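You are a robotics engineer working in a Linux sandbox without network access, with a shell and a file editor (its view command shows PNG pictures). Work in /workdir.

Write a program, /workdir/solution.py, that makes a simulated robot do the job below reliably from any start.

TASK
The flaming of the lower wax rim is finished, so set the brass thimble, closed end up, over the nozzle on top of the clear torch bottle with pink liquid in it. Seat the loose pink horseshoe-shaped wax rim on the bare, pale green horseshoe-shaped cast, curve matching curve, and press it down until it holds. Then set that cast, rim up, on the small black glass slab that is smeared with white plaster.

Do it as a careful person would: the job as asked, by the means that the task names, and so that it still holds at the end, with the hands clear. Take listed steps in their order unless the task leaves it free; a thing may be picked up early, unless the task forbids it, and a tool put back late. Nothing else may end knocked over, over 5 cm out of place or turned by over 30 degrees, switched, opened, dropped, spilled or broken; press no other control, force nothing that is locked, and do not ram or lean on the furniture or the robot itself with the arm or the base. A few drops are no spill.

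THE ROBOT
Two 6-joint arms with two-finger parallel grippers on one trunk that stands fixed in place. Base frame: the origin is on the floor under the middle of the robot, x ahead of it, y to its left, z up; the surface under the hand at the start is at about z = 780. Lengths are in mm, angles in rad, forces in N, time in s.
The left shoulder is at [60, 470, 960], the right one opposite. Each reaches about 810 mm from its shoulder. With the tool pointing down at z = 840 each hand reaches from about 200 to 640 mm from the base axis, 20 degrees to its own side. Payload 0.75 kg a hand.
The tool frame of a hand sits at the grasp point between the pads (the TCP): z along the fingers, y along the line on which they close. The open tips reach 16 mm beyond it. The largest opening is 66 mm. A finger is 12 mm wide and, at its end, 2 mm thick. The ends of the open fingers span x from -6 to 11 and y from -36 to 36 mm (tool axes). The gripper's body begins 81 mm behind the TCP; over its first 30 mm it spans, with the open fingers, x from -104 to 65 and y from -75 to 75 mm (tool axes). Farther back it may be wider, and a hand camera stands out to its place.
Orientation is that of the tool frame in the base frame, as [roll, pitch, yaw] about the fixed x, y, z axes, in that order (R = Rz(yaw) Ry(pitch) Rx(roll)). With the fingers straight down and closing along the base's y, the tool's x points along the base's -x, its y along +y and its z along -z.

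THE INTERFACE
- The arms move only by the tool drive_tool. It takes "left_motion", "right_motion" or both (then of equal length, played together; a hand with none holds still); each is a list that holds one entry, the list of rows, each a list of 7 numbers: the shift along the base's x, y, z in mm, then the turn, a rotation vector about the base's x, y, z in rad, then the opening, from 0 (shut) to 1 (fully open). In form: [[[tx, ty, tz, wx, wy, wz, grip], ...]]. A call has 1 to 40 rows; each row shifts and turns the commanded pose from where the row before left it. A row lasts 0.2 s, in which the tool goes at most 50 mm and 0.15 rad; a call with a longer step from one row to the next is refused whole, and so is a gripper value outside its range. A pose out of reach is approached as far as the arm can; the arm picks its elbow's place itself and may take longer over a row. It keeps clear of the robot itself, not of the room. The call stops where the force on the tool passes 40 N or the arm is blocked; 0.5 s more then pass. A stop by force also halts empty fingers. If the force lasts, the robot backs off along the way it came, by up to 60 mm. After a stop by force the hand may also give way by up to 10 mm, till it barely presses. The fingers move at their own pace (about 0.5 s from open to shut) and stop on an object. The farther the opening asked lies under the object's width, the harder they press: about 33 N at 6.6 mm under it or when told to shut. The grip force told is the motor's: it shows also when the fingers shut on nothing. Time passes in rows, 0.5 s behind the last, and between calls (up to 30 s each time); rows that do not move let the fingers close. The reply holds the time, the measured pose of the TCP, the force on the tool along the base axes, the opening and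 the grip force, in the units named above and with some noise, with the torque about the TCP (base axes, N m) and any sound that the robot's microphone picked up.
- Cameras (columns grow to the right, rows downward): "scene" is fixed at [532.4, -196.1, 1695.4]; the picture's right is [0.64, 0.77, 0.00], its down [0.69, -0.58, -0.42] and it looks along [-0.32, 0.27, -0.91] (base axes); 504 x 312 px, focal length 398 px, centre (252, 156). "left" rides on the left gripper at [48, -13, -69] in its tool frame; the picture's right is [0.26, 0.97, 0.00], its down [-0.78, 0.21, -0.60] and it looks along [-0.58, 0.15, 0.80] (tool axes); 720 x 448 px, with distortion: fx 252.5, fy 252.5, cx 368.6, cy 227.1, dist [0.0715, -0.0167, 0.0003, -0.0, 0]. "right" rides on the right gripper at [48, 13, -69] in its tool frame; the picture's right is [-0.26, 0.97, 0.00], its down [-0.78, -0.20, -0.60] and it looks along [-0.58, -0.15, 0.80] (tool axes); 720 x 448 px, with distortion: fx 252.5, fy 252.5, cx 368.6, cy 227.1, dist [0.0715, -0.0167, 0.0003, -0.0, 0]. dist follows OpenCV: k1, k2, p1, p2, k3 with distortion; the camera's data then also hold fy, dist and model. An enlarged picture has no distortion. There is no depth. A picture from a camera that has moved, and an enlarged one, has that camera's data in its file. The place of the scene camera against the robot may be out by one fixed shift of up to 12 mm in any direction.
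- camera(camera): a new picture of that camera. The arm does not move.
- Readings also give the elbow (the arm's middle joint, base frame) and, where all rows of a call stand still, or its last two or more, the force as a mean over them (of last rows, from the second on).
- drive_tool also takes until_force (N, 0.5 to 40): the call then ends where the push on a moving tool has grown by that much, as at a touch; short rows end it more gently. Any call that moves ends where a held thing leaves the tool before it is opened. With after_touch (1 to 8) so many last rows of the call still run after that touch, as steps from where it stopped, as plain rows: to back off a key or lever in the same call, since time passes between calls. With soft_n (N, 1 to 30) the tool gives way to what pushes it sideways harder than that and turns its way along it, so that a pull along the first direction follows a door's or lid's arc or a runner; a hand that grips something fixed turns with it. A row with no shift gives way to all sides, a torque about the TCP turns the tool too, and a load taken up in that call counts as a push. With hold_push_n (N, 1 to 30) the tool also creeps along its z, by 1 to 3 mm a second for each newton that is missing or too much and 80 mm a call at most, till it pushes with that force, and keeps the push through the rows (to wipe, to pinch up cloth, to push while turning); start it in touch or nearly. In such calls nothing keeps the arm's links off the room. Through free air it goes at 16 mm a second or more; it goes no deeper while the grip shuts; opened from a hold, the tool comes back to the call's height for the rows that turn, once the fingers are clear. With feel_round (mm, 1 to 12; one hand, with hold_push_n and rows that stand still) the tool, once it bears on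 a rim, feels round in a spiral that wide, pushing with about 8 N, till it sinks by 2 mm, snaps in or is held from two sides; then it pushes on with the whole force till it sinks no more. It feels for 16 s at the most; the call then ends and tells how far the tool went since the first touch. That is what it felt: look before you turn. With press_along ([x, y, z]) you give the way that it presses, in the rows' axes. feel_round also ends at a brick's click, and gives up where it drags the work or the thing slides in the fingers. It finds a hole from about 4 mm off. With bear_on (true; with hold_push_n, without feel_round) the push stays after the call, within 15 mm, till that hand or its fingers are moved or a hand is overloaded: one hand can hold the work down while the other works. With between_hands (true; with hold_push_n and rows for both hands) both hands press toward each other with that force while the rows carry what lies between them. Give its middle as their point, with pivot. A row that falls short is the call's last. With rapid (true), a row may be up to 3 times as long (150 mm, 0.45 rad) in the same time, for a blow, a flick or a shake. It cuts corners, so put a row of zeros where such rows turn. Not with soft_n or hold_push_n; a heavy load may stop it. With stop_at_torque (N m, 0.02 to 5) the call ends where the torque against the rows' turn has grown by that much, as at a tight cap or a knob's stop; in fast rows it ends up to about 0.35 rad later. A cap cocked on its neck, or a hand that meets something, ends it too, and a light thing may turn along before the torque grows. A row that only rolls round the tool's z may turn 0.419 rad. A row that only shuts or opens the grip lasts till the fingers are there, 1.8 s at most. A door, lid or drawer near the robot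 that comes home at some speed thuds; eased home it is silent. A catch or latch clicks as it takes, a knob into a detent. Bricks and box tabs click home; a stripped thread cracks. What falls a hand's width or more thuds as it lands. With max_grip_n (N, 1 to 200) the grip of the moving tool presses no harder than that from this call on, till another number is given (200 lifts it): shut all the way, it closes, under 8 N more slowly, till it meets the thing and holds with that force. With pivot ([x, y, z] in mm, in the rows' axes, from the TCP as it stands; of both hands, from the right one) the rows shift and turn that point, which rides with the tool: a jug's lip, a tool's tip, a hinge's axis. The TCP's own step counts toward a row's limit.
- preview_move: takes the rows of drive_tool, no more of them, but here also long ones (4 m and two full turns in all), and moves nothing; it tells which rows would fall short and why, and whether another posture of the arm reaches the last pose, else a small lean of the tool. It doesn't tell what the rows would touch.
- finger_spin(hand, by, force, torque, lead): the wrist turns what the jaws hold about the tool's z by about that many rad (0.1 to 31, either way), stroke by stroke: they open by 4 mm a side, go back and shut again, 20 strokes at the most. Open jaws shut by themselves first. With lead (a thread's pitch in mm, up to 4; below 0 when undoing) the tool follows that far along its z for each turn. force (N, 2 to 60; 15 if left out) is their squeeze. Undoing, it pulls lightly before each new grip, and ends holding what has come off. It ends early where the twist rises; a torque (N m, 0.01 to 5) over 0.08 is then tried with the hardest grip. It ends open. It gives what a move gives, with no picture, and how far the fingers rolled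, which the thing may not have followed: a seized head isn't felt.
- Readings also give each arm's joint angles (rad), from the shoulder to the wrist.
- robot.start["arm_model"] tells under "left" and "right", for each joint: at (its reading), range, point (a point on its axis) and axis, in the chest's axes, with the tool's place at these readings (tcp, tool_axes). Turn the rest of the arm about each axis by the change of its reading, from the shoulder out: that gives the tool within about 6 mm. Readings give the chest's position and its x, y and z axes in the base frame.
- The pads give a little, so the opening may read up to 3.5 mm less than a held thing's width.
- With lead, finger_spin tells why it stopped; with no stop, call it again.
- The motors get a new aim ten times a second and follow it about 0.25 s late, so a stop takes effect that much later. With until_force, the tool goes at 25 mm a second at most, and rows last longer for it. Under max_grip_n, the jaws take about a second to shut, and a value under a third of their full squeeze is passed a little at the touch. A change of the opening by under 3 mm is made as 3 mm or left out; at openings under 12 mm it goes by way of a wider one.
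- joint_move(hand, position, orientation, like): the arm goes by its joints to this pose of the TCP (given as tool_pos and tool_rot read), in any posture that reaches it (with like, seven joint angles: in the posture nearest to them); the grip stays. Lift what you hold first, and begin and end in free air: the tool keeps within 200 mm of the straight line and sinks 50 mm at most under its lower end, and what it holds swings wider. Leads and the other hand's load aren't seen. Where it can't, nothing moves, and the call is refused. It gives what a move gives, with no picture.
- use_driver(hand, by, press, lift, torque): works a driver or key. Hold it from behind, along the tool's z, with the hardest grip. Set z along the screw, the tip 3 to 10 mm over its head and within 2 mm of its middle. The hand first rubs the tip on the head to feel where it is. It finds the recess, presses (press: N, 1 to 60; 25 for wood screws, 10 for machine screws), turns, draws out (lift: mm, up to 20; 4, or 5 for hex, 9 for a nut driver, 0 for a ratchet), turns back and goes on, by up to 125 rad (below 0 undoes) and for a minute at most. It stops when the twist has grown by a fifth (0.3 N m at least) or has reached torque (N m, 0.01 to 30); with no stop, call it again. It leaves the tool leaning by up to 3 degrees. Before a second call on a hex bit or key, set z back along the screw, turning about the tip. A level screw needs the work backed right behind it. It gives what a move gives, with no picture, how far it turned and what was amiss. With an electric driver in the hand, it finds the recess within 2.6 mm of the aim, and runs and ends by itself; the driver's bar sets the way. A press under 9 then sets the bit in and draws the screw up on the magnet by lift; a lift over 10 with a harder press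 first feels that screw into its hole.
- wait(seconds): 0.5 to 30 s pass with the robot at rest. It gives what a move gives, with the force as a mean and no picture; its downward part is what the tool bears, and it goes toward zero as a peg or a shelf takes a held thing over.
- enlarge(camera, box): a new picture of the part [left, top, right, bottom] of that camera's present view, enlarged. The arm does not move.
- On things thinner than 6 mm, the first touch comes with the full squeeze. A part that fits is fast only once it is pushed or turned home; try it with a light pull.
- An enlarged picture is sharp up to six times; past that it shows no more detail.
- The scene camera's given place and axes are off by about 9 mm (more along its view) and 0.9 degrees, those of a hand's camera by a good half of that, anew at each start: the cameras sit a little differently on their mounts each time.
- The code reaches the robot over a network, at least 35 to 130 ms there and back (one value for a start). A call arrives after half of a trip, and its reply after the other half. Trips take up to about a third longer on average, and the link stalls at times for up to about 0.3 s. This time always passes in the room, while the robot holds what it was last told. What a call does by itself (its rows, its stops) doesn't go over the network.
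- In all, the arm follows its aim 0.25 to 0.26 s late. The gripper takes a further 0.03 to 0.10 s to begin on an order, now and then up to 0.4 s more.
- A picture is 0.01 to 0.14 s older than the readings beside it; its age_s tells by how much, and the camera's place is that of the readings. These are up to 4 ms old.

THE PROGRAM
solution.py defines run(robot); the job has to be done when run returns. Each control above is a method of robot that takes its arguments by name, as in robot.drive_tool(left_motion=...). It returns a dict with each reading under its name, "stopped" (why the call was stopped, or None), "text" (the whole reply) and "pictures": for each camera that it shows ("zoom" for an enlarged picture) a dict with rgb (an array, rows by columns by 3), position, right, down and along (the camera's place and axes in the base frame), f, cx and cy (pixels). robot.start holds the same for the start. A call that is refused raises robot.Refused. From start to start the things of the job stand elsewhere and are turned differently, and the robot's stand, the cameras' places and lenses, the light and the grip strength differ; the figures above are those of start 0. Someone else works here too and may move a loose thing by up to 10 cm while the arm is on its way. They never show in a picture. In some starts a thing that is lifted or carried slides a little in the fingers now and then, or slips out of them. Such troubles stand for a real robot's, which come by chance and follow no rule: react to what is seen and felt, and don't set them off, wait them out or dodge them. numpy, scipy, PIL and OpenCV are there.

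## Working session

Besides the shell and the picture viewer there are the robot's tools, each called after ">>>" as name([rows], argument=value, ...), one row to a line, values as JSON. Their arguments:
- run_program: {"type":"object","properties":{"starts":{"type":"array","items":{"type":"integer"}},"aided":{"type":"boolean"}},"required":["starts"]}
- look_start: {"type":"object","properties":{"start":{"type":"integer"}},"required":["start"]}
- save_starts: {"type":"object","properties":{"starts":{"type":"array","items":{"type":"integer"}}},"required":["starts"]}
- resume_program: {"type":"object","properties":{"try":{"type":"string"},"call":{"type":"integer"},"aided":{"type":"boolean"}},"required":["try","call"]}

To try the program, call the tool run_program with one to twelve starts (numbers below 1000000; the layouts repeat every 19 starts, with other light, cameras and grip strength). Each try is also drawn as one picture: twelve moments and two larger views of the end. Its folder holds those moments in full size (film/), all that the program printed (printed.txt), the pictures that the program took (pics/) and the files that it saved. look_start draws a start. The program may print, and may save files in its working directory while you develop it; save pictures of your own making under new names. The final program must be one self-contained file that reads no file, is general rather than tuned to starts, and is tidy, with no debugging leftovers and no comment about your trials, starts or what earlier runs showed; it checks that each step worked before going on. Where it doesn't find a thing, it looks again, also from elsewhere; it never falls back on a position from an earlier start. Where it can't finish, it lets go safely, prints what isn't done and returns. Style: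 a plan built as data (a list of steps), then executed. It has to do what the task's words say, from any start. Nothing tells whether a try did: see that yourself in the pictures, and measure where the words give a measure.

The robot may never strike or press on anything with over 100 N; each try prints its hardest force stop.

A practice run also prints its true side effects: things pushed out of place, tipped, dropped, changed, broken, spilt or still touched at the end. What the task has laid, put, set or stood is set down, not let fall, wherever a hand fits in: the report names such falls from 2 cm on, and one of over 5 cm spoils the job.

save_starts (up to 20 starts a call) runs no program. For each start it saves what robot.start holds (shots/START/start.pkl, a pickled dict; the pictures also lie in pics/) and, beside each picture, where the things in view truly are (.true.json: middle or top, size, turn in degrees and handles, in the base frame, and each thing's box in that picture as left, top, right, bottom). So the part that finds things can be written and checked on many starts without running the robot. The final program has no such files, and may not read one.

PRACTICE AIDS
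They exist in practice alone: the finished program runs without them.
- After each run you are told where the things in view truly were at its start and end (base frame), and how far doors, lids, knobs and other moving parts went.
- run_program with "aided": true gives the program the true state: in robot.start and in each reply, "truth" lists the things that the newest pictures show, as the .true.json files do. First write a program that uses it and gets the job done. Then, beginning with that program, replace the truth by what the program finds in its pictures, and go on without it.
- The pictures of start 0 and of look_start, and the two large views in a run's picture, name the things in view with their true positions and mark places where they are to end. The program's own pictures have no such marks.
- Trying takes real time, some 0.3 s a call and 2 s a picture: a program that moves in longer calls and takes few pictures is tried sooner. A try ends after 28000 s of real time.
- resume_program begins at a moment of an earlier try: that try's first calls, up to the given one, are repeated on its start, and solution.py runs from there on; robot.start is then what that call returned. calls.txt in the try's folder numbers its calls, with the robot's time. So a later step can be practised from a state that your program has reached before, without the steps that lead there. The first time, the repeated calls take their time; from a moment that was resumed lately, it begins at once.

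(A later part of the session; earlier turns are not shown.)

```bash
cd /workdir; cat src/e_models.py src/f_survey.py src/g_hand.py
```

```text
# ------------------------------------------------------------------ what the things look like

def lathe(profile, sides=32):
    """Rings of a turned shape from its (radius, height) pairs."""
    angles = np.linspace(0, 2 * math.pi, sides, endpoint=False)
    return np.array([np.column_stack([r * np.cos(angles), r * np.sin(angles), np.full(sides, z)]) for r, z in profile])


def horseshoe(curve, stations, section, widths=1.0, heights=1.0):
    """Rings of a section (outward, up) swept along an arch that opens toward y."""
    s, section = np.asarray(stations), np.asarray(section, float)
    x1, x3, y0, y2, y4 = curve
    middle = np.column_stack([x1 * s + x3 * s ** 3, y0 + y2 * s ** 2 + y4 * s ** 4, 0 * s])
    outward = unit(np.column_stack([2 * y2 * s + 4 * y4 * s ** 3, -x1 - 3 * x3 * s ** 2, 0 * s]))
    return middle[:, None] + outward[:, None] * (widths * section[:, 0])[..., None] + UP * (heights * section[:, 1])[..., None]


def stroke(x0, y0, x1, y1, radius):
    """Rings of a smear on the slab."""
    return lathe([(radius, 5.0)] * 2, 8) + np.array([[(x0, y0, 0)], [(x1, y1, 0)]])


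def fingers(width):
    """The two fingers at an opening, pointing down, the camera toward -x."""
    tip = np.array([(1.7, -0.2, -16.4), (-8.6, -0.1, -16.4), (-8.0, 1.4, -16.4), (4.5, 1.6, -16.4)])
    higher = np.array([(12.0, 2.5, 14.0), (-17.0, 3.7, 14.0), (-14.4, 13.5, 14.0), (19.7, 15.2, 14.0)])
    finger = tip + np.linspace(0, 2, 7)[:, None, None] * (higher - tip) + [0, width / 2, 0]
    return Model([Part(Solid(finger, finger * [1, -1, 1]), black)], -10.0, 0.4, None)


def brass(red, green, blue):
    return 0.9 * (red + green) - 1.8 * blue


def cream(red, green, blue):
    return 1.5 * (red + green) - 2.6 * blue


def pink(red, green, blue):
    return 1.9 * red - 1.5 * green


def mint(red, green, blue):
    return 3.0 * green - 2.2 * red


def blush(red, green, blue):
    return 3.0 * red - 1.6 * green


def white(red, green, blue):
    return 1.5 * np.minimum(red, blue)


def black(red, green, blue):
    return 0.2 - 0.5 * (red + green)


# A part's tone is about 1 on it and 0 on the bench. Parts are listed from the top down.
# The level is the height at which a thing is matched, the slack how far its outline may be off the model,
# and the turn step the angle between the headings tried (none for a round thing).
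Part = namedtuple("Part", "solid tone")
Model = namedtuple("Model", "parts level slack turn_step")

THIMBLE = Model([Part(Solid(lathe([(14.45, 0), (14.45, 33.2), (13.7, 34)])), brass)], 22.0, 0.3, None)

TORCH = Model([Part(Solid(lathe([(8.2, 132), (7.9, 135.4), (4.3, 137), (4.3, 148), (3.2, 151), (2.2, 152.7)])), black),
               Part(Solid(lathe([(16.7, 116), (16.05, 130), (15, 131.8)])), cream),
               Part(Solid(lathe([(24, 0), (26.7, 4.4), (27.1, 35), (27.2, 65), (27, 89), (23.3, 104), (15, 112)])), blush)],
              115.0, 0.4, None)

RIM_CURVE = (31.31, -7.61, -17.05, 49.56, -7.08)
RIM_STATIONS = np.linspace(-1, 1, 21)
RIM_WAX = [(9.55, 1.2), (5.0, 14.2), (5.2, 18.4), (3.8, 20.6), (-3.8, 20.9), (-6.0, 19.2), (-6.85, 14.3), (-6.2, 5.0)]
RIM_SADDLE = [(9.55, 1.0), (6.05, 5.4), (3.0, 6.9), (-2.5, 6.95), (-6.9, 5.85), (-10.2, 0.0)]
RIM = Model([Part(Solid(horseshoe(RIM_CURVE, 0.94 * RIM_STATIONS, RIM_WAX),
                        horseshoe(RIM_CURVE, RIM_STATIONS, RIM_SADDLE, 1.0, 1 + 0.48 * RIM_STATIONS[:, None] ** 2)), pink)],
            12.0, 0.3, 12)

CAST_CURVE = (29.01, -5.16, -20.19, 34.97, 9.06)
CAST_BASE = np.array([(8.3, -0.3), (11.1, 4.5), (12.9, 9.0), (11.9, 11.2), (5.15, 14.8),
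                      (-5.2, 14.7), (-11.2, 12.0), (-12.5, 9.0), (-10.9, 4.0), (-8.4, 0.0)])
CAST_RIDGE = [(6.1, 15.0), (6.5, 16.8), (1.8, 20.7), (-1.9, 21.0), (-5.0, 18.8), (-6.0, 15.0)]
CAST_WIDTHS = np.where(CAST_BASE[:, :1] > 0,
                       [52, 94, 101, 101, 107, 97, 98, 94, 98, 94, 103, 108, 110, 99, 97, 96, 103, 106, 100, 98, 98, 102, 98, 85, 45],
                       [54, 88, 94, 99, 96, 98, 100, 105, 109, 106, 100, 101, 100, 100, 100, 105, 108, 103, 103, 93, 93, 95, 100, 89, 52]).T / 100
CAST = Model([Part(Solid(horseshoe(CAST_CURVE, np.r_[-1.1, -1.03, RIM_STATIONS, 1.03, 1.1], CAST_BASE, CAST_WIDTHS,
                                   np.r_[0.71, np.ones(23), 0.71][:, None]),
                         horseshoe(CAST_CURVE, 0.95 * RIM_STATIONS, CAST_RIDGE)), mint)], 11.0, 0.35, 12)

SLAB_SIZE = np.array([125.0, 95.0, 5.0])
LUMP_RING = np.array([(-23, -8, 0), (-19, 8, 0), (-7, 14, 0), (12, 13, 0), (24, 1, 0), (10, -12, 0), (-6, -14, 0), (-20, -11, 0)])
LUMP = np.array([LUMP_RING + (34, 25, 5), LUMP_RING + (34, 25, 8), 0.7 * LUMP_RING + (34, 25, 14)])
SMEARS = [(-48, -44, -41, -46, 2.3), (-47, -4, -34, -12, 3), (-46, 1, -33, 3.5, 2.3), (-52.5, 22.5, -48, 24, 2.8),
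          (-44, 26, -44, 34.5, 2.2), (-42, 30, -35.5, 30, 2.7), (-32, 16.5, -26, 10.5, 2.8), (-20.5, 42, -16, 43, 4.3),
          (-1, 13, 6, 15, 3.7), (4, -33.5, 1, -29, 2.2), (3, -11, 16, -9, 3.3), (19.5, -19, 28, 2, 4),
          (14.5, -44.5, 22, -45, 3.5), (33, -42, 38, -41, 2.8), (47, -29, 42, -21, 2.7), (42, -21, 44, -15, 2.5),
          (51, -8, 55, -7, 3.2)]
SLAB = Model([Part(Solid(LUMP), white), Part(Solid(*[stroke(*smear) for smear in SMEARS]), white)], 6.0, 1.0, 5)

BENCH = Model([], 0.0, 0.0, None)


def joined(top, seat, bottom):
    """The model of one thing sitting fast on another, in the frame of the lower one."""
    parts = [Part(Solid(*[apply(seat, tube) for tube in part.solid.tubes]), part.tone) for part in top.parts]
    return bottom._replace(parts=parts + bottom.parts, level=bottom.level + seat[2, 3] / 2)


def all_points(model):
    return np.vstack([part.solid.points for part in model.parts])


def bulk(model):
    """Points about 7 mm apart all over a model."""
    rings = [part.solid.points[piece].reshape(2, -1, 3) for part in model.parts for piece in part.solid.pieces]
    points = np.vstack([np.zeros((0, 3))] + [np.linspace(low, high, 6).reshape(-1, 3) for low, high in rings])
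    return points[np.unique(np.round(points / 7), axis=0, return_index=True)[1]]


# ------------------------------------------------------------------ finding a model in a picture

def likeness(picture, part):
    return np.clip(part.tone(*picture.colours), -0.3, 1.2)


def patches(picture, hidden, model, plane, allowed, count):
    """The places on a plane where the model's colour stands out most, in the camera's frame."""
    chart = Chart(plane, 480.0, 3.0)
    points = chart.points()
    pixels = picture.project(points)
    seen = sample(1 - hidden, pixels, cv2.BORDER_CONSTANT) * (points[..., 2] > 20)
    colour = sample(likeness(picture, max(model.parts, key=lambda part: np.ptp(part.solid.points[:, 2]))), pixels)
    near, far = (cv2.GaussianBlur(colour * seen, (0, 0), size) / (cv2.GaussianBlur(seen.astype(np.float32), (0, 0), size) + 0.1)
                 for size in (4.0, 14.0))
    strength = (near - far) * allowed(points)
    peaks = (strength == cv2.dilate(strength, np.ones((17, 17), np.uint8))) & (strength > 0.08)
    return points[peaks][np.argsort(-strength[peaks])[:count]]


def match(picture, hidden, model, trials, reach):
    """Slides trial poses over the picture; gives the best contrast between inside and surround, and its pose."""
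    plane = trials[0] @ frame(UP * model.level)
    radius = np.abs(Chart(plane, 0, 1.0).project(np.vstack([apply(trial, all_points(model)) for trial in trials]))).max()
    step = min(radius, 90.0) / 40
    near = Chart(plane, min(radius, 90.0) + 8, step)
    wide = Chart(plane, near.half * step + reach, step)
    pixels = picture.project(wide.points())
    seen = sample(1 - hidden, pixels, cv2.BORDER_CONSTANT).astype(np.float32)
    colours = [sample(likeness(picture, part), pixels) * seen for part in model.parts]

    def mean(colour, region):
        region = (region / max(region.sum(), 1)).astype(np.float32)
        share = cv2.matchTemplate(seen, region, cv2.TM_CCORR)
        return cv2.matchTemplate(colour, region, cv2.TM_CCORR) / np.maximum(share, 0.02), np.clip(share / 0.5, 0, 1)

    best = (-1.0, trials[0])
    for trial in trials:
        covered, contrast = near.blank(), 0.0
        for part, colour in zip(model.parts, colours):
            above = covered.copy()
            part.solid.cover(near, trial, covered)
            inside = covered - above
            surround = cv2.dilate(inside, np.ones((9, 9), np.uint8)) * (1 - covered)
            (own, share), (other, around) = mean(colour, inside), mean(colour, surround)
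            contrast = contrast + (own - other) * np.minimum(share, around) / len(model.parts)
        _, score, _, place = cv2.minMaxLoc(contrast)
        if score > best[0]:
            shift = np.r_[np.array(place) - (wide.half - near.half), 0] * step
            best = (score, frame(plane[:3, :3] @ shift) @ trial)
    return best


# A pose in the camera's frame, the weighted equations (root @ step = pull) that the edges give for a step
# from it, the share of the visible outline that lies on edges, and the length of that outline.
Fit = namedtuple("Fit", "pose root pull agreement length")


def trace(picture, hidden, model, pose, guess, spread, reaches=(5.0, 3.5, 2.0, 1.2, 1.2)):
    """Draws the model's outline onto the picture's edges, held toward a guess with the given covariance."""
    tones = [part.tone(*picture.colours) for part in model.parts]
    firmness, step = np.linalg.inv(spread), np.zeros(6)
    for reach in reaches:
        pose = pose @ small(step)
        covered, rows = hidden.copy(), [np.zeros((0, 11))]
        for part, tone in zip(model.parts, tones):
            points, normals, lengths = part.solid.outline(picture, pose, covered)
            if len(points):
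                seen = apply(pose, points)
                scale = seen[:, 2] / picture.focal[0]
                span = int(np.clip(max(reach, 3 * model.slack) / np.median(scale), 3, 40))
                offsets, falls = find_edges(tone, picture.project(seen), normals, span)
                push = np.column_stack([normals, -(normals * seen[:, :2]).sum(1) / seen[:, 2]]) @ pose[:3, :3]
                rows.append(np.column_stack([push, np.cross(points, push), np.ones(len(points)), offsets * scale,
                                             np.maximum(model.slack, 0.5 * scale), lengths, falls > 0.12]))
        rows = np.vstack(rows)
        slopes, (misses, slack, lengths, sharp) = rows[:, :7], rows[:, 7:].T
        weights = sharp * lengths / 12 / slack ** 2 / (1 + (misses / np.maximum(1.3 * slack, 0.3 * reach)) ** 2)
        normal, right = slopes.T @ (slopes * weights[:, None]), slopes.T @ (weights * misses)
        # Blur makes an outline a little wider or narrower all round; that amount is solved for and dropped.
        swell = normal[:6, 6] / (normal[6, 6] + (np.mean(slack) if len(rows) else 1.0) ** -2)
        normal, right = normal[:6, :6] - np.outer(swell, normal[6, :6]), right[:6] - swell * right[6]
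        step = np.linalg.solve(normal + firmness, right + firmness @ difference(inverse(pose) @ guess))
    root = np.linalg.cholesky(normal + 1e-6 * np.eye(6)).T
    agreement = (sharp * lengths * (np.abs(misses) < 2.5 * slack)).sum() / max(lengths.sum(), 1.0)
    return Fit(pose, root, np.linalg.solve(root.T, right), agreement, lengths.sum())


# ------------------------------------------------------------------ where things and hands truly are

class Unknown:
    """A pose known only roughly: a first guess, and how far off that may be along and about the given axes."""

    def __init__(self, guess, spread, axes=np.eye(4)):
        self.guess = self.pose = guess
        self.spread = twists(axes) * spread

    def miss(self):
        return difference(inverse(self.guess) @ self.pose)

    def nudge(self, step):
        self.pose = self.pose @ small(step)

    def after(self, pose):
        pose = pose @ self.pose
        return pose, {self: twists(pose)}


class JointErrors:
    """How far an arm's joints stand from their readings."""

    spread = np.diag([0.015, 0.011, 0.016, 0.04, 0.033, 0.045])

    def __init__(self):
        self.angles = np.zeros(6)

    def miss(self):
        return self.angles

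    def nudge(self, step):
        self.angles = self.angles + step


class Posture(namedtuple("Posture", "kinematics errors joints")):
    """An arm at given joint readings."""

    def after(self, _):
        joints = self.joints + self.errors.angles
        return self.kinematics.forward(joints), {self.errors: self.kinematics.twists(joints)}


def follow_chain(chain):
    """The pose at the end of a chain of postures and unknowns, and how each unknown moves it."""
    pose, effects = np.eye(4), {}
    for link in chain:
        pose, effect = link.after(pose)
        effects.update(effect)
    return pose, effects


def relation(camera, thing):
    """The pose of one chain's end as seen from another's, and how each unknown changes it."""
    (eye, moves_eye), (pose, moves_thing) = follow_chain(camera), follow_chain(thing)
    into = twists(inverse(pose))
    effects = {unknown: into @ (moves_thing.get(unknown, 0) - moves_eye.get(unknown, 0)) for unknown in {**moves_eye, **moves_thing}}
    return inverse(eye) @ pose, effects


class Survey:
    """Finds the unknowns that agree best with all the outlines fitted so far."""

    def __init__(self):
        self.sightings, self.slots, self.covariance = [], {}, np.zeros((0, 0))

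    def indices(self, unknowns):
        return np.array([self.slots[unknown] + k for unknown in unknowns for k in range(6)], int)

    def expect(self, camera, thing):
        """The pose in which a camera should see a thing, and its covariance."""
        pose, effects = relation(camera, thing)
        known = [unknown for unknown in effects if unknown in self.slots]
        slopes, at = np.hstack([np.zeros((6, 0))] + [effects[unknown] for unknown in known]), self.indices(known)
        fresh = [effect @ unknown.spread for unknown, effect in effects.items() if unknown not in self.slots]
        return pose, slopes @ self.covariance[np.ix_(at, at)] @ slopes.T + sum(part @ part.T for part in fresh) + 1e-8 * np.eye(6)

    def surprise(self, camera, thing, fit):
        """How many standard deviations a fit lies from what was expected."""
        pose, spread = self.expect(camera, thing)
        miss = fit.pull - fit.root @ difference(inverse(fit.pose) @ pose)
        return math.sqrt(miss @ np.linalg.solve(np.eye(6) + fit.root @ spread @ fit.root.T, miss))

    def add(self, camera, thing, fit):
        self.sightings.append((camera, thing, fit))
        for unknown in relation(camera, thing)[1]:
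            self.slots.setdefault(unknown, 6 * len(self.slots))
        for _ in range(4):
            if self.improve() < 0.3:
                break

    def improve(self):
        """One least-squares step, in which sightings that disagree count for less; gives its size."""
        normal = block_diag(*[np.linalg.inv(unknown.spread @ unknown.spread.T) for unknown in self.slots])
        right = -normal @ np.concatenate([unknown.miss() for unknown in self.slots])
        for number, (camera, thing, fit) in enumerate(self.sightings, 1):
            pose, effects = relation(camera, thing)
            slopes, at = fit.root @ np.hstack(list(effects.values())), self.indices(effects)
            miss = fit.pull - fit.root @ difference(inverse(fit.pose) @ pose)
            weight = 1.0 if number == len(self.sightings) else 1 / (1 + miss @ miss / 36)
            normal[np.ix_(at, at)] += weight * slopes.T @ slopes
            right[at] += weight * slopes.T @ miss
        self.covariance = np.linalg.inv(normal)
        step = self.covariance @ right
        for unknown, slot in self.slots.items():
            unknown.nudge(step[slot:slot + 6])
        return np.abs(step.reshape(-1, 6) * [1, 1, 1, 50, 50, 50]).max()


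# ------------------------------------------------------------------ driving a hand

# How far a pose may be off: mm along, then rad about, its axes.
STANCE = (0.5, 0.5, 0.4, 0.003, 0.003, 0.002)
MOUNT = (2.8, 3.3, 6.2, 0.006, 0.006, 0.007)
SCENE_MOUNT = (6.0, 6.0, 11.0, 0.011, 0.011, 0.013)
FINGER_FIT = (0.3, 0.3, 0.3, 0.004, 0.004, 0.004)
RESTING = (100.0, 100.0, 0.3, 0.004, 0.004, 1.0)
GRIPPED = (3.0, 0.8, 3.0, 0.03, 0.15, 0.05)
SET_DOWN = (4.0, 4.0, 3.0, 0.08, 0.08, 0.1)
JOINED = (0.7, 0.7, 0.7, 0.015, 0.015, 0.02)


class Trouble(Exception):
    """Something went otherwise than planned."""


class Hand:
    """One arm: where it truly is, and how to drive it through the dead band that friction gives each joint."""

    DEAD_BAND = np.array([0.003, 0.017, 0.0085, 0.002, 0.0045, 0.0035])
    SAG = np.array([0.003, -0.004, 0.0, -0.004, -0.016, 0.002])
    STIFFNESS = np.array([150.0, 170.0, 170.0, 50.0, 50.0, 50.0]) * 1000
    MAX_SHIFT, MAX_TURN, MAX_ROWS = 45.0, 0.14, 40

    def __init__(self, robot, side):
        self.robot, self.side, self.sign = robot, side, 1 if side == "left" else -1
        self.kinematics = Kinematics(robot.start["arm_model"][side], np.array(robot.start["chest position"]))
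        self.read(robot.start)
        self.aim, self.bias, self.sense = self.told.copy(), np.zeros(6), np.zeros(6)
        if tilt_of(self.told @ DOWNWARD) < 0.03:
            self.aim[:3, :3], self.bias = pointing(yaw_of(self.told @ DOWNWARD)), -self.SAG
        self.band, self.grip, self.load_width, self.snapped = self.DEAD_BAND.copy(), 1.0, 0.0, False
        self.errors, self.stance, self.stance_joints = JointErrors(), Unknown(np.eye(4), STANCE), self.joints

    def read(self, reply):
        self.reply = reply
        rotation = Rotation.from_euler("xyz", reply[self.side + "_tool_rot"]).as_matrix()
        self.told = frame(reply[self.side + "_tool_pos"], rotation)
        self.width, self.squeeze = reply[self.side + "_grip_width"], reply[self.side + "_finger_force"]
        coarse = np.array(reply[self.side + "_joint angles"])[Kinematics.JOINTS]
        fine = self.kinematics.solve(self.told)
        self.joints = fine if fine is not None and np.abs(fine - coarse).max() < 0.006 else coarse

    def chain(self):
        return [Posture(self.kinematics, self.errors, self.joints), self.stance]

    @property
    def pose(self):
        return follow_chain(self.chain())[0]

    def pose_at(self, joints):
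        return self.kinematics.forward(joints + self.errors.angles) @ self.stance.pose

    def joints_for(self, pose):
        joints = self.kinematics.solve(pose @ inverse(self.stance.pose))
        return None if joints is None else joints - self.errors.angles

    def new_stance(self):
        """Allows for a small error of its own in each posture from which a picture is taken."""
        if np.abs(self.joints - self.stance_joints).max() > 0.001:
            self.stance, self.stance_joints = Unknown(np.eye(4), STANCE), self.joints

    def send(self, commands, **options):
        """Plays commanded joint angles, one set to a row; tells whether the arm went through them all."""
        rows, last = [], self.aim
        for aim in map(self.kinematics.forward, commands):
            shift, spin = aim[:3, 3] - last[:3, 3], turn_vector(aim[:3, :3] @ last[:3, :3].T)
            count = int(max(np.linalg.norm(shift) / self.MAX_SHIFT, np.linalg.norm(spin) / self.MAX_TURN)) + 1
            rows += [[float(v) for v in np.r_[shift / count, spin / count, self.grip]]] * count
            last = aim
        for first in range(0, len(rows), self.MAX_ROWS):
            self.read(self.robot.drive_tool(**{self.side + "_motion": [rows[first:first + self.MAX_ROWS]]}, **options))
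            self.snapped |= any(line.startswith("heard") and "snap" in line for line in self.reply["text"].splitlines())
            if self.reply["stopped"] or "out of reach" in self.reply["text"]:
                LOG("STOP", self.reply["stopped"], self.told[:3, 3])
                self.aim, self.bias, self.sense = self.told, np.zeros(6), np.zeros(6)
                return False
        self.aim = last
        return True

    def follow(self, path, touching=False):
        """Takes the joints through a path, and learns from where they end unless the hand may touch something."""
        start, commands = self.joints, []
        for last, joints in zip([start] + path, path):
            self.sense = np.where(np.abs(joints - last) > 0.0008, np.sign(joints - last), self.sense)
            commands.append(joints - self.bias + self.sense * self.band)
        if not self.send(commands):
            raise Trouble(self.reply["stopped"] or f"the {self.side} arm fell short")
        miss = self.joints - path[-1]
        LOG("follow", self.side, len(path), (self.joints - start) * 1000, miss * 1000, (self.told - self.kinematics.forward(path[-1]))[:3, 3])
        if not touching:
            far = np.abs(self.joints - start).max() > 0.25
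            self.bias = self.bias + (1.0 if far else 0.45) * miss
            self.band = np.maximum(self.band - (0.0 if far else 0.06) * self.sense * miss, 0)

    def line(self, goal, stride):
        """Joint angles along the straight way to a pose."""
        start = self.pose
        shift, spin = goal[:3, 3] - start[:3, 3], turn_vector(goal[:3, :3] @ start[:3, :3].T)
        count = int(max(np.linalg.norm(shift) / stride, np.linalg.norm(spin) / 0.1)) + 1
        path = [self.joints_for(frame(start[:3, 3] + shift * share, turn(spin * share) @ start[:3, :3]))
                for share in np.arange(1, count + 1) / count]
        if any(joints is None for joints in path):
            raise Trouble(f"the {self.side} arm cannot reach that far")
        return path

    def glide(self, goal, stride=10.0, touching=False):
        self.follow(self.line(goal, stride), touching)

    def swing(self, start, goal, stride=30.0):
        """Joint angles between two postures, easing in and out."""
        length = np.linalg.norm(self.kinematics.forward(goal)[:3, 3] - self.kinematics.forward(start)[:3, 3])
        count = int(1.4 * max(length / stride, np.abs(goal - start).max() / 0.13)) + 2
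        return [start + (goal - start) * (1 - math.cos(math.pi * k / count)) / 2 for k in range(1, count + 1)]

    def lower(self, goal):
        """Comes down to a pose, and a little past it, until the arm is held up; tells whether it was."""
        for depth in (0.0, 3.0, 6.0, 9.0):
            self.glide(raised(goal, -depth), 4.0, touching=True)
            LOG("touch", depth, (self.pose - goal)[:3, 3], self.reply[self.side + "_wrist_force"])
            if depth and self.pose[2, 3] > goal[2, 3] - depth + 2.5:
                return True
        return False

    def press(self, point, forces):
        """Bears straight down on a point with ever more of the forces until there is a snap, then eases off."""
        leverage = self.kinematics.twists(self.joints).T @ np.r_[-UP, np.cross(point, -UP)] / self.STIFFNESS
        rest, last, self.sense, before = self.joints - self.bias, 0.0, np.zeros(6), self.pose

        def ramp(start, end):
            return self.send([rest + force * leverage + self.band * np.tanh(2 * force * leverage / self.band)
                              for force in np.r_[np.linspace(start, end, 5)[1:], end]])

        for force in forces:
            if not ramp(last, force):
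                return
            last = force
            LOG("press", force, (self.pose - before)[:3, 3], self.reply[self.side + "_wrist_force"], self.width, self.squeeze)
            if self.snapped:
                break
        ramp(last, 0.0)
        self.snapped = False

    def move_fingers(self, grip, force, done):
        """Moves the fingers while the arm rests."""
        self.grip, self.sense, rest = grip, np.zeros(6), self.joints - self.bias
        for _ in range(6):
            self.send([rest] * 4, max_grip_n=force)
            if done():
                break

    def open(self):
        self.move_fingers(1.0, 200, lambda: self.width > FULL_OPENING - 3)

    def shut(self, width, force):
        """Shuts the fingers with a force on something of about that width."""
        self.load_width = width
        self.move_fingers(0.0, force, lambda: self.squeeze > 0.6 * force or self.width < width - 8)

    def holding(self):
        return self.squeeze > 3 and abs(self.width - self.load_width) < 8
```

```bash
cd /workdir; cat src/h_bench.py src/i_room.py
```

```text
# ------------------------------------------------------------------ keeping track of the bench

class Thing:
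    """Something with a model, which lies on the bench or rides on a hand or on another thing."""

    def __init__(self, name, model):
        self.name, self.model, self.bulk = name, model, bulk(model)
        self.bearer, self.place, self.play = None, None, RESTING

    def base(self):
        return self.bearer.chain() if self.bearer else []

    def chain(self):
        return self.base() + [self.place]

    @property
    def pose(self):
        return follow_chain(self.chain())[0]

    def rides_on(self, other):
        return self.bearer is other or isinstance(self.bearer, Thing) and self.bearer.rides_on(other)

    def fresh_place(self, relative):
        """A place on its bearer that is as yet unconfirmed; in a hand, it is the fingers that limit the play."""
        return Unknown(relative, self.play, inverse(relative) if isinstance(self.bearer, Hand) else np.eye(4))

    def assume(self, pose, bearer=None, play=RESTING):
        """Takes it to be at a pose from now on, give or take the play."""
        self.bearer, self.play = bearer, play
        self.place = self.fresh_place(inverse(follow_chain(self.base())[0]) @ pose)


class Camera:
    """One of the robot's cameras, fixed in the room or riding on a hand."""

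    def __init__(self, robot, name, hand=None):
        self.robot, self.name, self.hand = robot, name, hand
        data = robot.start["pictures"][name]
        self.lens, told = Picture(data), told_place(data)
        self.mount = Unknown(inverse(hand.told) @ told, MOUNT) if hand else Unknown(told, SCENE_MOUNT)
        self.fingers = Unknown(DOWNWARD, FINGER_FIT)
        bench = Chart(inverse(told) @ frame((380, 0, TABLE)), 400, 8).points()[:, 35:66].reshape(-1, 3)
        pixels = self.lens.project(bench)
        pixels = pixels[self.lens.shows(pixels, self.blocked(self.lens, 8.0))]
        self.grey = np.exp([np.median(sample(colour, pixels[None])) for colour in self.lens.colours])

    def chain(self):
        return (self.hand.chain() if self.hand else []) + [self.mount]

    def blocked(self, picture, margin):
        """Mask of the pixels that the fingers hide, with a margin in mm."""
        mask = picture.blank()
        if self.hand:
            fingers(self.hand.width).parts[0].solid.cover(picture, inverse(self.mount.pose) @ self.fingers.pose, mask)
        return grown(mask, margin * picture.focal[0] / 100)

    def shot(self, data):
        if self.hand:
            self.hand.new_stance()
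        return Shot(self, self.chain(), Picture(data, self.grey))

    def wide(self):
        return self.shot(self.robot.camera(camera=self.name)["pictures"][self.name])

    def close_up(self, things, margin):
        """An enlarged picture of some things with a margin in mm; a wide one if they are out of view."""
        points = np.vstack([apply(relation(self.chain(), thing.chain())[0], thing.bulk) for thing in things])
        pixels, margin = self.lens.project(points), margin * self.lens.focal[0] / max(np.median(points[:, 2]), 50.0)
        low, high = np.maximum(pixels.min(0) - margin, 0), np.minimum(pixels.max(0) + margin, self.lens.size)
        if (high - low).min() < 16:
            return self.wide()
        return self.shot(self.robot.enlarge(camera=self.name, box=[int(v) for v in (*low, *high)])["pictures"]["zoom"])


Shot = namedtuple("Shot", "camera chain picture")
Find = namedtuple("Find", "merit contrast place fit")


def grown(mask, pixels):
    return cv2.dilate(mask, np.ones((2 * int(pixels) + 3,) * 2, np.uint8))


def distance(pose, thing):
    """How far the middle of a thing is from the camera in whose frame its pose is given."""
    return np.linalg.norm(apply(pose, UP * thing.model.level))


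class Bench:
    """Finds the things in pictures and keeps their places up to date."""

    GOOD, SURE = 0.65, 0.85

    def __init__(self, things):
        self.things, self.survey = things, Survey()

    def calibrate(self, shot):
        """Finds how a hand's camera sits from the fingers in its picture."""
        camera, model = shot.camera, fingers(shot.camera.hand.width)
        guess, spread = self.survey.expect([camera.mount], [camera.fingers])
        trials = [frame(UP * depth) @ guess for depth in (0, -3, 3, -6, 6, -9, 9, -12, 12, -16, 16)]
        _, pose = match(shot.picture, shot.picture.blank(), model, trials, 18.0)
        fit = trace(shot.picture, shot.picture.blank(), model, pose, guess, spread)
        LOG('fingers', camera.name, fit.agreement, fit.length, self.survey.surprise([camera.mount], [camera.fingers], fit))
        if fit.agreement > 0.5:
            self.survey.add([camera.mount], [camera.fingers], fit)
        return fit.agreement > 0.5

    @staticmethod
    def hidden(camera, picture, thing, poses):
        """Mask of what stands between a camera and a thing, from the things' poses in its frame."""
        mask = picture.blank()
        for other, pose in poses.items():
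            in_front = other.rides_on(thing) or (pose[2, 3] > 0 and distance(pose, other) < distance(poses[thing], thing))
            if in_front and not thing.rides_on(other):
                for part in other.model.parts:
                    part.solid.cover(picture, pose, mask)
        return grown(mask, picture.focal[0] / 150) | camera.blocked(picture, 1.2)

    def in_view(self, camera, tool, thing):
        """The length of a thing's outline that a hand's camera would see from a tool pose."""
        eyes = [inverse(pose @ camera.mount.pose) for pose in (tool, camera.hand.pose)]
        poses = {other: eyes[other.rides_on(camera.hand)] @ other.pose for other in self.things if other.place}
        mask = self.hidden(camera, camera.lens, thing, poses)
        return sum(part.solid.outline(camera.lens, poses[thing], mask)[2].sum() for part in thing.model.parts)

    def examine(self, shot, thing, place, turns=(), reach=0.0):
        """Fits a thing at a place, or within reach of it in the best of some turns."""
        guess, spread = self.survey.expect(shot.chain, thing.base() + [place])
        if guess[2, 3] < 20 or inverse(guess)[2, 3] < thing.model.level + 10:
            return Find(0.0, 0.0, place, None)
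        poses = {other: relation(shot.chain, other.chain())[0] for other in self.things if other.place}
        hidden, contrast, pose = self.hidden(shot.camera, shot.picture, thing, {**poses, thing: guess}), 0.0, guess
        if reach:
            contrast, pose = match(shot.picture, hidden, thing.model, [guess @ frame(rotation=turn(by)) for by in turns], reach)
        if reach and thing.bearer is None:
            found = follow_chain(shot.chain)[0] @ pose
            place = thing.fresh_place(upright(*found[:2, 3], place.guess[2, 3], yaw_of(found)))
            guess, spread = self.survey.expect(shot.chain, [place])
        fit = trace(shot.picture, hidden, thing.model, pose, guess, spread)
        LOG('examine', shot, hidden, thing, fit, contrast)
        return Find(fit.agreement * min(fit.length / 45, 1.0), contrast, place, fit)

    def spot(self, shot, thing, reach=15.0, may_have_moved=True):
        """Looks for a thing about where it was, and takes a good find into the survey."""
        place = thing.fresh_place(thing.place.pose)
        find = self.examine(shot, thing, place)
        if find.merit < self.SURE:
            axis = thing.place.pose[1, :3] if isinstance(thing.bearer, Hand) else UP * bool(thing.model.turn_step)
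            turns = np.outer((0, -0.1, 0.1, -0.2, 0.2, -0.32, 0.32) if axis.any() else (0,), axis)
            find = max(find, self.examine(shot, thing, place, turns, reach), key=lambda each: each.merit)
        if find.merit < self.GOOD:
            LOG('reject', thing, shot, find)
            return False
        surprise = self.survey.surprise(shot.chain, thing.chain(), find.fit)
        if surprise > 5:
            if not may_have_moved:
                LOG('reject', thing, shot, find)
                return False
            thing.place = find.place
        self.survey.add(shot.chain, thing.chain(), find.fit)
        LOG('accept', thing, shot, find, surprise)
        return True

    def scan(self, shot, thing):
        """The likeliest places on the bench at which a picture shows a thing."""
        eye, model = follow_chain(shot.chain)[0], thing.model
        turns = [UP * math.radians(angle) for angle in range(0, 360, model.turn_step or 360)]
        plane = inverse(eye) @ frame((400, 0, TABLE + min(model.level, 40)))
        places = patches(shot.picture, shot.camera.blocked(shot.picture, 1.2), model, plane,
                         lambda points: np.abs(apply(eye, points)[..., 0] - 415) < 225, 4)
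        reach = 55.0 if model is SLAB else 25.0
        return [self.examine(shot, thing, Unknown(upright(x, y, TABLE), RESTING), turns, reach) for x, y, _ in apply(eye, places)]

    def forget(self, thing):
        """Gives up the place of a thing and of what rides on it."""
        for other in [other for other in self.things if other is thing or other.rides_on(thing)]:
            other.bearer, other.place, other.play = None, None, RESTING

    def search(self, shots, thing):
        """Looks for a thing all over some pictures; a find counts once an enlarged picture bears it out."""
        finds = [(min(find.contrast, 0.6) * find.merit ** 2, find, shot) for shot in shots for find in self.scan(shot, thing)]
        for score, find, shot in sorted(finds, key=lambda entry: -entry[0])[:3]:
            thing.place = find.place
            LOG("candidate", thing.name, shot.camera.name, score, find.merit, find.place.pose[:2, 3])
            if score > 0.08 and self.spot(shot.camera.close_up([thing], 20.0), thing):
                for other in shots:
                    if other is not shot:
                        self.spot(other, thing, 45.0, may_have_moved=False)
                return True
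        thing.place = None
        return False


# ------------------------------------------------------------------ keeping clear of things

class Room:
    """What one hand, with whatever it holds, has to keep clear of."""

    # Boxes in the tool frame: the gripper's body, wrist, drive and camera, and a finger from its inner face outward.
    GRIPPER = np.array([[(-28, -76, -110), (28, 76, -62)], [(-36, -36, -230), (36, 36, -110)],
                        [(-110, -30, -132), (-30, 30, -81)], [(28, -25, -90), (67, 25, -58)]], float)
    FINGER = np.array([[(-10, 0, 0), (13, 9, 16)], [(-21, 0, -20), (19, 18, 0)], [(-30, 0, -62), (28, 30, -20)]], float)
    CORNERS = np.array([[(k >> axis) & 1 for axis in range(3)] for k in range(8)])
    STAND = np.array([(x, y, z, 8.0) for x, z in ((165, 852), (165, 810), (130, 852)) for y in range(-590, 591, 30)])
    FOREARM = 45.0

    def __init__(self, hand, things, ignored=(), other_hands=()):
        self.hand = hand
        finger = self.FINGER + [0, hand.width / 2, 0]
        boxes, balls = [self.GRIPPER, finger, finger * [1, -1, 1]], [self.STAND, *map(self.balls_round, other_hands)]
        for thing in things:
            if thing.place and thing.rides_on(hand):
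                points = apply(inverse(hand.pose) @ thing.pose, thing.bulk)
                boxes.append([(points.min(0), points.max(0))])
            elif thing.place and thing not in ignored:
                balls.append(np.column_stack([apply(thing.pose, thing.bulk), np.full(len(thing.bulk), 2.0)]))
        boxes, self.balls = np.sort(np.vstack(boxes), axis=1), np.vstack(balls)
        self.low, self.high = boxes[:, 0], boxes[:, 1]
        self.corners = np.where(self.CORNERS[:, None], self.high, self.low)

    @staticmethod
    def forearm(hand, joints):
        link = hand.kinematics.chain(joints)[2]
        return apply(link, [hand.kinematics.elbow, hand.kinematics.wrist])

    def balls_round(self, hand):
        along = [(0, 0, -20, 65), (-20, 0, -100, 100), (0, 0, -180, 55)]
        gripper = [(*apply(hand.pose, ball[:3]), ball[3]) for ball in along]
        return np.array(gripper + [(*point, 55) for point in np.linspace(*self.forearm(hand, hand.joints), 6)])

    def clearance(self, joints, at_work=False):
        """The least gap in a posture; at work, the fingers and their load may come down to the bench."""
        pose = self.hand.pose_at(joints)
        near = self.balls[np.linalg.norm(self.balls[:, :3] - apply(pose, UP * -90), axis=1) < self.balls[:, 3] + 210]
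        points = apply(inverse(pose), near[:, :3])[:, None]
        gaps = np.linalg.norm(np.maximum(np.maximum(self.low - points, points - self.high), 0), axis=2) - near[:, 3:]
        elbow, wrist = self.forearm(self.hand, joints)
        share = np.clip((self.balls[:, :3] - elbow) @ (wrist - elbow) / self.hand.kinematics.links[1] ** 2, 0, 1)
        arm = np.linalg.norm(self.balls[:, :3] - elbow - np.outer(share, wrist - elbow), axis=1) - self.balls[:, 3]
        lowest = apply(pose, self.corners[:, :len(self.GRIPPER)] if at_work else self.corners)[..., 2].min()
        return min(gaps.min(initial=100.0), arm.min() - self.FOREARM, lowest - TABLE)

    def strain(self, joints):
        """How awkward a posture is."""
        if joints is None or joints[2] < 0.55 or joints[4] < 0.22:
            return math.inf
        spare = np.minimum(joints - self.hand.kinematics.limits[:, 0], self.hand.kinematics.limits[:, 1] - joints)
        if spare.min() < 0.1:
            return math.inf
        return (6 * max(1.2 - joints[2], 0) ** 2 + 8 * max(0.65 - joints[4], 0) ** 2 + 0.4 * joints[3] ** 2
                + 0.03 * joints[5] ** 2 + 8 * (np.maximum(0.4 - spare, 0) ** 2).sum())

    def cost(self, pose, bound=math.inf, rise=0.0):
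        """How awkward and how tight it is to work at a pose and at some height above it."""
        postures = [self.hand.joints_for(raised(pose, height)) for height in {0.0, rise}]
        strain = max(map(self.strain, postures))
        if strain >= bound:
            return math.inf
        gap = min(self.clearance(joints, at_work=True) for joints in postures)
        return strain + (max(35 - gap, 0) / 15) ** 2 if gap > 7 else math.inf

    def lifted(self, joints, height):
        """A posture that much higher: straight above if the arm reaches there, else swung up from the shoulder."""
        above = self.hand.joints_for(raised(self.hand.pose_at(joints), height))
        return above if self.strain(above) < math.inf else joints - [0, height / 450, 0, 0, 0, 0]

    def route(self, goal):
        """The lowest way to a posture that keeps clear of everything."""
        hand, start = self.hand, self.hand.joints
        heights = [hand.pose_at(joints)[2, 3] for joints in (start, goal)]
        ends = [(hand.pose_at(joints)[:3, 3], self.clearance(joints)) for joints in (start, goal)]
        best = (-math.inf, None)
        for level in (0, *np.arange(min(heights) + 25, 1120, 25)):
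            stops = [start] + [self.lifted(joints, level - height) for joints, height in zip((start, goal), heights) if level > height + 5] + [goal]
            spare = math.inf
            for joints in (joints for leg in zip(stops, stops[1:]) for joints in hand.swing(*leg, 20.0)):
                place = hand.pose_at(joints)[:3, 3]
                wanted = min(25.0, *(gap - 2 + 0.2 * np.linalg.norm((place - end)[:2]) for end, gap in ends))
                spare = min(spare, self.clearance(joints) - wanted)
                if spare < best[0]:
                    break
            if spare > best[0]:
                best = (spare, stops)
            if spare >= 0:
                break
        LOG("route", hand.side, level, best[0], ends[0][1], ends[1][1])
        if best[0] < -12:
            raise Trouble(f"the {hand.side} hand has no free way")
        return [joints for leg in zip(best[1], best[1][1:]) for joints in hand.swing(*leg)]
```

```bash
cd /workdir; cat src/j_worker.py src/k_plan.py
```

```text
# ------------------------------------------------------------------ handling the things

# Where the fingers take a thing, the headings they may take it from, the lean they like best,
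# and the opening and the force with which they then hold it.
Grip = namedtuple("Grip", "point headings lean width force")

# A thing goes onto a target, into one of the seats given in the target's frame. It comes down through the
# heights in turn and may end so many mm beside its seat. If the two make a whole, it is pressed home.
Step = namedtuple("Step", "words thing target grip seats heights tolerance whole", defaults=[None])

ALL_ROUND = np.radians(np.arange(0, 360, 15))
LEANS = (-0.45, -0.3, -0.15, 0.0, 0.15, 0.3, 0.45, 0.6, 0.75)
PINCH = np.array([1.0, 0.0, 11.0])
SIDESTEPS = [np.zeros(3)] + [turn(UP * angle) @ [radius, 0, 0] for radius in (30, 60) for angle in ALL_ROUND[::3]]
SPARE_SEATS = [upright(x, y, 0, yaw) for x in (260, 300, 340) for y in (-60, -20, 20, 60) for yaw in ALL_ROUND[::3]]
LOOKOUTS = [(330, 130, 1030), (450, 250, 1030), (270, 330, 1030)]
PRESS_FORCES = (5, 9, 13, 17, 21, 25)


def backed(pose, length):
    return pose @ frame(UP * -length)


def aside(step):
    """The step that sets the same thing down on a free part of the bench, within reach of both hands."""
    return step._replace(target="bench", seats=SPARE_SEATS, heights=(20,), tolerance=20.0, whole=None)


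class Worker:
    """Carries out steps, by sight."""

    def __init__(self, robot, models):
        self.hands, self.parked = [Hand(robot, side) for side in ("left", "right")], set()
        self.cameras = {hand: Camera(robot, hand.side, hand) for hand in self.hands}
        self.cameras[None] = Camera(robot, "scene")
        self.things = {name: Thing(name, model) for name, model in {**models, "bench": BENCH}.items()}
        self.things["bench"].assume(frame(UP * TABLE), play=FINGER_FIT)
        self.bench = Bench(list(self.things.values()))
        self.first_shots = [camera.shot(robot.start["pictures"][camera.name]) for camera in self.cameras.values()]
        for shot in self.first_shots[:2]:
            self.bench.calibrate(shot)

    def look_round(self, names):
        for name in names:
            self.bench.search(self.first_shots, self.things[name])

    # ---- moving about

    def room(self, hand, *ignored):
        return Room(hand, self.bench.things, ignored)

    def travel(self, hand, pose):
        others = [other for other in self.hands if other is not hand]
        self.parked.discard(hand)
        hand.follow(Room(hand, self.bench.things, (), others).route(hand.joints_for(pose)))

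    def park(self, hand):
        if hand not in self.parked:
            self.travel(hand, frame((230, 330 * hand.sign, 1050), pointing(-0.6 * hand.sign)))
            self.parked.add(hand)

    def go_alone(self, hand, pose):
        for other in self.hands:
            if other is not hand:
                self.park(other)
        self.travel(hand, pose)

    def come_to_view(self, hand, pose, thing):
        """Goes to a pose, or so far beside it that the camera sees the thing well."""
        room, camera = self.room(hand), self.cameras[hand]
        costs = [(room.cost(frame(step) @ pose), step) for step in SIDESTEPS]
        views = [(self.bench.in_view(camera, frame(step) @ pose, thing), cost, step) for cost, step in costs if cost < math.inf]
        if not views:
            raise Trouble(f"the {hand.side} hand cannot get near the {thing.name}")
        most = max(seen for seen, _, _ in views) + 1.0
        seen, _, step = max(views, key=lambda view: min(view[0] / most, 0.85) - 0.05 * view[1] - 0.003 * np.linalg.norm(view[2]))
        LOG("view", thing.name, step, seen, most)
        self.go_alone(hand, frame(step) @ pose)

    # ---- looking

    def locate(self, thing):
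        """Searches the bench for a thing: from where the cameras are, then from elsewhere."""
        if self.bench.search([camera.wide() for camera in self.cameras.values()], thing):
            return
        for x, y, z in LOOKOUTS:
            for hand in self.hands:
                self.go_alone(hand, frame((x, y * hand.sign, z), pointing(-0.5 * hand.sign, 0.55)))
                if self.bench.search([self.cameras[hand].wide(), self.cameras[None].wide()], thing):
                    return
        raise Trouble(f"the {thing.name} is nowhere to be seen")

    def look(self, hand, *things):
        """Fits anew those of the things that a hand's camera should see; gives those that it did see."""
        camera = self.cameras[hand]
        if hand.grip == 0 and not hand.holding():
            raise Trouble(f"the {hand.side} hand has lost its hold")
        things = [thing for thing in things if self.bench.in_view(camera, hand.pose, thing) > 60]
        shot = things and camera.close_up(things, 16.0)
        seen = [thing for thing in things if self.bench.spot(shot, thing)]
        for thing in things:
            if thing not in seen and thing.bearer is not hand:
                self.bench.forget(thing)
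                raise Trouble(f"the {thing.name} is not where it was")
        return seen

    def align(self, hand, goal, things, tolerance):
        """Glides to a goal that is worked out anew after each look at the things."""
        for _ in range(4):
            hand.glide(goal())
            self.look(hand, *things)
            miss = difference(inverse(hand.pose) @ goal())
            LOG("align", miss * [1, 1, 1, 57, 57, 57])
            if np.abs(miss * [1, 1, 0.4, 25, 25, 25]).max() < tolerance:
                return

    def seated(self, step):
        """Whether the thing is in one of its seats."""
        thing, target = self.things[step.thing], self.things[step.target]
        for seat in step.seats:
            miss = inverse(target.pose @ seat) @ thing.pose
            if (np.linalg.norm(miss[:2, 3]) < step.tolerance and abs(miss[2, 3]) < 3.5 and tilt_of(miss) < 0.11
                    and abs(yaw_of(miss)) < 0.14):
                return True
        return False

    # ---- choosing

    def best_seat(self, room, step, grasp, bound=math.inf):
        """The cost of the easiest seat for a thing held in a grasp, and that seat."""
        best = (bound, None)
        for seat in step.seats:
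            cost = room.cost(self.things[step.target].pose @ seat @ grasp, best[0], step.heights[0])
            best = (cost, seat) if cost < best[0] else best
        return best

    def best_grasp(self, step):
        """The hand, and the tool's pose in the thing's frame, that suit both ends of a step best."""
        thing, target, best = self.things[step.thing], self.things[step.target], (math.inf, None, None)
        for hand in self.hands:
            fetch, deliver = self.room(hand, thing, thing.bearer), self.room(hand, thing, target)
            for lean in LEANS:
                grasps = [frame(step.grip.point, pointing(heading, lean)) @ frame(-PINCH) for heading in step.grip.headings]
                costs = np.array([fetch.cost(thing.pose @ grasp, best[0], 40.0) for grasp in grasps]) + 2 * (lean - step.grip.lean) ** 2
                for k in np.argsort(costs)[:2]:
                    if costs[k] < best[0]:
                        cost, seat = self.best_seat(deliver, step, grasps[k], best[0] - costs[k])
                        best = best if seat is None else (costs[k] + cost, hand, grasps[k])
        LOG("grasp", best[0], best[1] and best[1].side, best[1] and (thing.pose @ best[2])[:3, 2] * 57)
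        return best[1:]

    # ---- skills

    def take(self, hand, thing, grasp, grip):
        self.come_to_view(hand, backed(thing.pose @ grasp, 70.0), thing)
        self.look(hand, thing)
        self.align(hand, lambda: backed(thing.pose @ grasp, 32.0), [thing], 3.0)
        self.align(hand, lambda: thing.pose @ grasp, [thing], 2.0)
        hand.shut(grip.width, grip.force)
        LOG("width", hand.width, hand.squeeze)
        if not hand.holding():
            raise Trouble(f"the fingers missed the {thing.name}")
        play = difference(inverse(hand.pose) @ thing.pose @ grasp) * [1, 0, 1, 0, 1, 0]
        thing.assume(hand.pose @ small(play) @ inverse(grasp), hand, GRIPPED)

    def set_down(self, hand, step, seat):
        thing, target = self.things[step.thing], self.things[step.target]

        def goal(height):
            return raised(target.pose @ seat @ inverse(thing.place.pose), height)

        self.come_to_view(hand, goal(step.heights[0] + 12), target)
        self.look(hand, thing, target)
        for height in step.heights:
            self.align(hand, lambda: goal(height), [thing, target], 1.5)
        touched = hand.lower(goal(0))
        self.look(hand, thing, target)
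        LOG("rel", difference(inverse(target.pose @ seat) @ thing.pose) * [1, 1, 1, 57, 57, 57])
        if not (touched and self.seated(step)):
            hand.glide(raised(hand.pose, step.heights[0]))
            raise Trouble(f"the {thing.name} did not come to rest on the {target.name}")

    def fasten(self, hand, step):
        """Presses the held thing home, then tries the joint with a light pull."""
        thing, target = self.things[step.thing], self.things[step.target]
        hand.press(thing.pose[:3, 3], PRESS_FORCES)
        self.look(hand, thing, target)
        LOG("rel", difference(inverse(target.pose @ step.seats[0]) @ thing.pose) * [1, 1, 1, 57, 57, 57])
        down, lying = hand.pose, target.pose
        target.assume(lying, thing, JOINED)
        try:
            hand.glide(raised(down, 16.0))
            shot = self.cameras[hand].close_up([thing, target], 16.0)
            self.bench.spot(shot, thing)
            holds = hand.holding() and self.bench.spot(shot, target, may_have_moved=False)
            if holds:
                hand.lower(down)
                lying = target.pose
        finally:
            target.assume(upright(*lying[:2, 3], TABLE, yaw_of(lying)))
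        if not holds:
            raise Trouble(f"the {thing.name} does not hold on the {target.name}")

    def let_go(self, hand, step):
        """Opens the hand, draws it back and looks whether the thing stays in its seat."""
        thing, target = self.things[step.thing], self.things[step.target]
        thing.assume(thing.pose, target, SET_DOWN)
        hand.open()
        hand.glide(backed(hand.pose, 55.0))
        seen = self.look(hand, target, thing)
        LOG("rel", difference(inverse(target.pose) @ thing.pose) * [1, 1, 1, 57, 57, 57])
        if thing not in seen or not self.seated(step):
            raise Trouble(f"the {thing.name} is not well seated on the {target.name}")

    def take_stock(self, step):
        """Opens a hand that has lost its hold, and finds what is missing."""
        thing, target = self.things[step.thing], self.things[step.target]
        for hand in self.hands:
            if hand.grip == 0 and not hand.holding():
                hand.open()
                hand.glide(raised(hand.pose, 45.0))
                self.bench.forget(thing)
        for needed in (target, thing):
            if needed.place is None:
                self.locate(needed)

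    def carry_out(self, step):
        thing, target = self.things[step.thing], self.things[step.target]
        self.take_stock(step)
        if thing.bearer not in self.hands:
            hand, grasp = self.best_grasp(step)
            if hand is None and step.target != "bench":
                self.carry_out(aside(step))
                hand, grasp = self.best_grasp(step)
            if hand is None:
                raise Trouble(f"no hand can take the {thing.name} to the {target.name}")
            self.take(hand, thing, grasp, step.grip)
            if not (step.whole and self.seated(step)):
                hand.glide(raised(hand.pose, 25.0))
                self.look(hand, thing)
        hand = thing.bearer
        if not self.seated(step):
            _, seat = self.best_seat(self.room(hand, target), step, inverse(thing.place.pose))
            if seat is None and step.target != "bench":
                self.carry_out(aside(step))
            if seat is None:
                raise Trouble(f"the {hand.side} hand cannot bring the {thing.name} to the {target.name}")
            self.set_down(hand, step, seat)
        if step.whole:
            self.fasten(hand, step)
        self.let_go(hand, step)
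        if step.whole:
            self.things[step.whole].assume(target.pose)
            self.bench.forget(target)


# ------------------------------------------------------------------ the job

def seats_on_slab():
    """For each turn that has one, the best place at which the cast stands well inside the slab and off the lump."""
    (low, high), seats = (LUMP.min((0, 1))[:2], LUMP.max((0, 1))[:2]), []
    places = np.mgrid[-32:0:2, -14:12:2].reshape(2, -1).T
    for yaw in ALL_ROUND:
        points = apply(upright(0, 0, 0, yaw), all_points(CAST))
        spread = points[:, :2] + places[:, None]
        edge = (SLAB_SIZE[:2] / 2 - np.abs(spread[:, points[:, 2] < 1])).min((1, 2))
        gap = np.linalg.norm(spread - np.clip(spread, low, high), axis=2).min(1)
        margins = np.minimum(edge, gap)
        LOG(round(math.degrees(yaw)), places[margins.argmax()], edge[margins.argmax()], gap[margins.argmax()])
        if margins.max() > 4.5:
            seats.append(upright(*places[margins.argmax()], SLAB_SIZE[2], yaw))
    return seats


RIM_SEAT = frame((-0.2, -3.0, 13.0))
MODELS = {"thimble": THIMBLE, "torch": TORCH, "rim": RIM, "cast": CAST, "slab": SLAB}
WHOLES = {"cast with the rim": joined(RIM, RIM_SEAT, CAST)}

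THIMBLE_GRIP = Grip((0, 0, 17), ALL_ROUND, 0.0, 29.0, 15)
RIM_GRIP = Grip((0, 0, 15.5), np.radians([90, -90]), 0.2, 47.0, 11)
CAST_GRIP = RIM_GRIP._replace(point=apply(RIM_SEAT, RIM_GRIP.point))
ATTEMPTS = 8


def plan():
    return [
        Step("set the thimble over the torch's nozzle", "thimble", "torch", THIMBLE_GRIP,
             [upright(0, 0, 128.5, yaw) for yaw in ALL_ROUND], (39, 20), 6.0),
        Step("seat the rim on the cast and press it until it holds", "rim", "cast", RIM_GRIP,
             [RIM_SEAT], (22, 10), 4.0, whole="cast with the rim"),
        Step("set the cast on the slab", "cast with the rim", "slab", CAST_GRIP, seats_on_slab(), (22, 12), 7.0),
    ]


def run(robot):
    worker = Worker(robot, {**MODELS, **WHOLES})
    worker.look_round(MODELS)
    for step in plan():
        for _ in range(ATTEMPTS):
            try:
                worker.carry_out(step)
                break
            except Trouble as trouble:
                LOG("TROUBLE", trouble)
                print(trouble)
        else:
            print("Not done:", step.words)
            return
    for hand in worker.hands:
        worker.park(hand)
```

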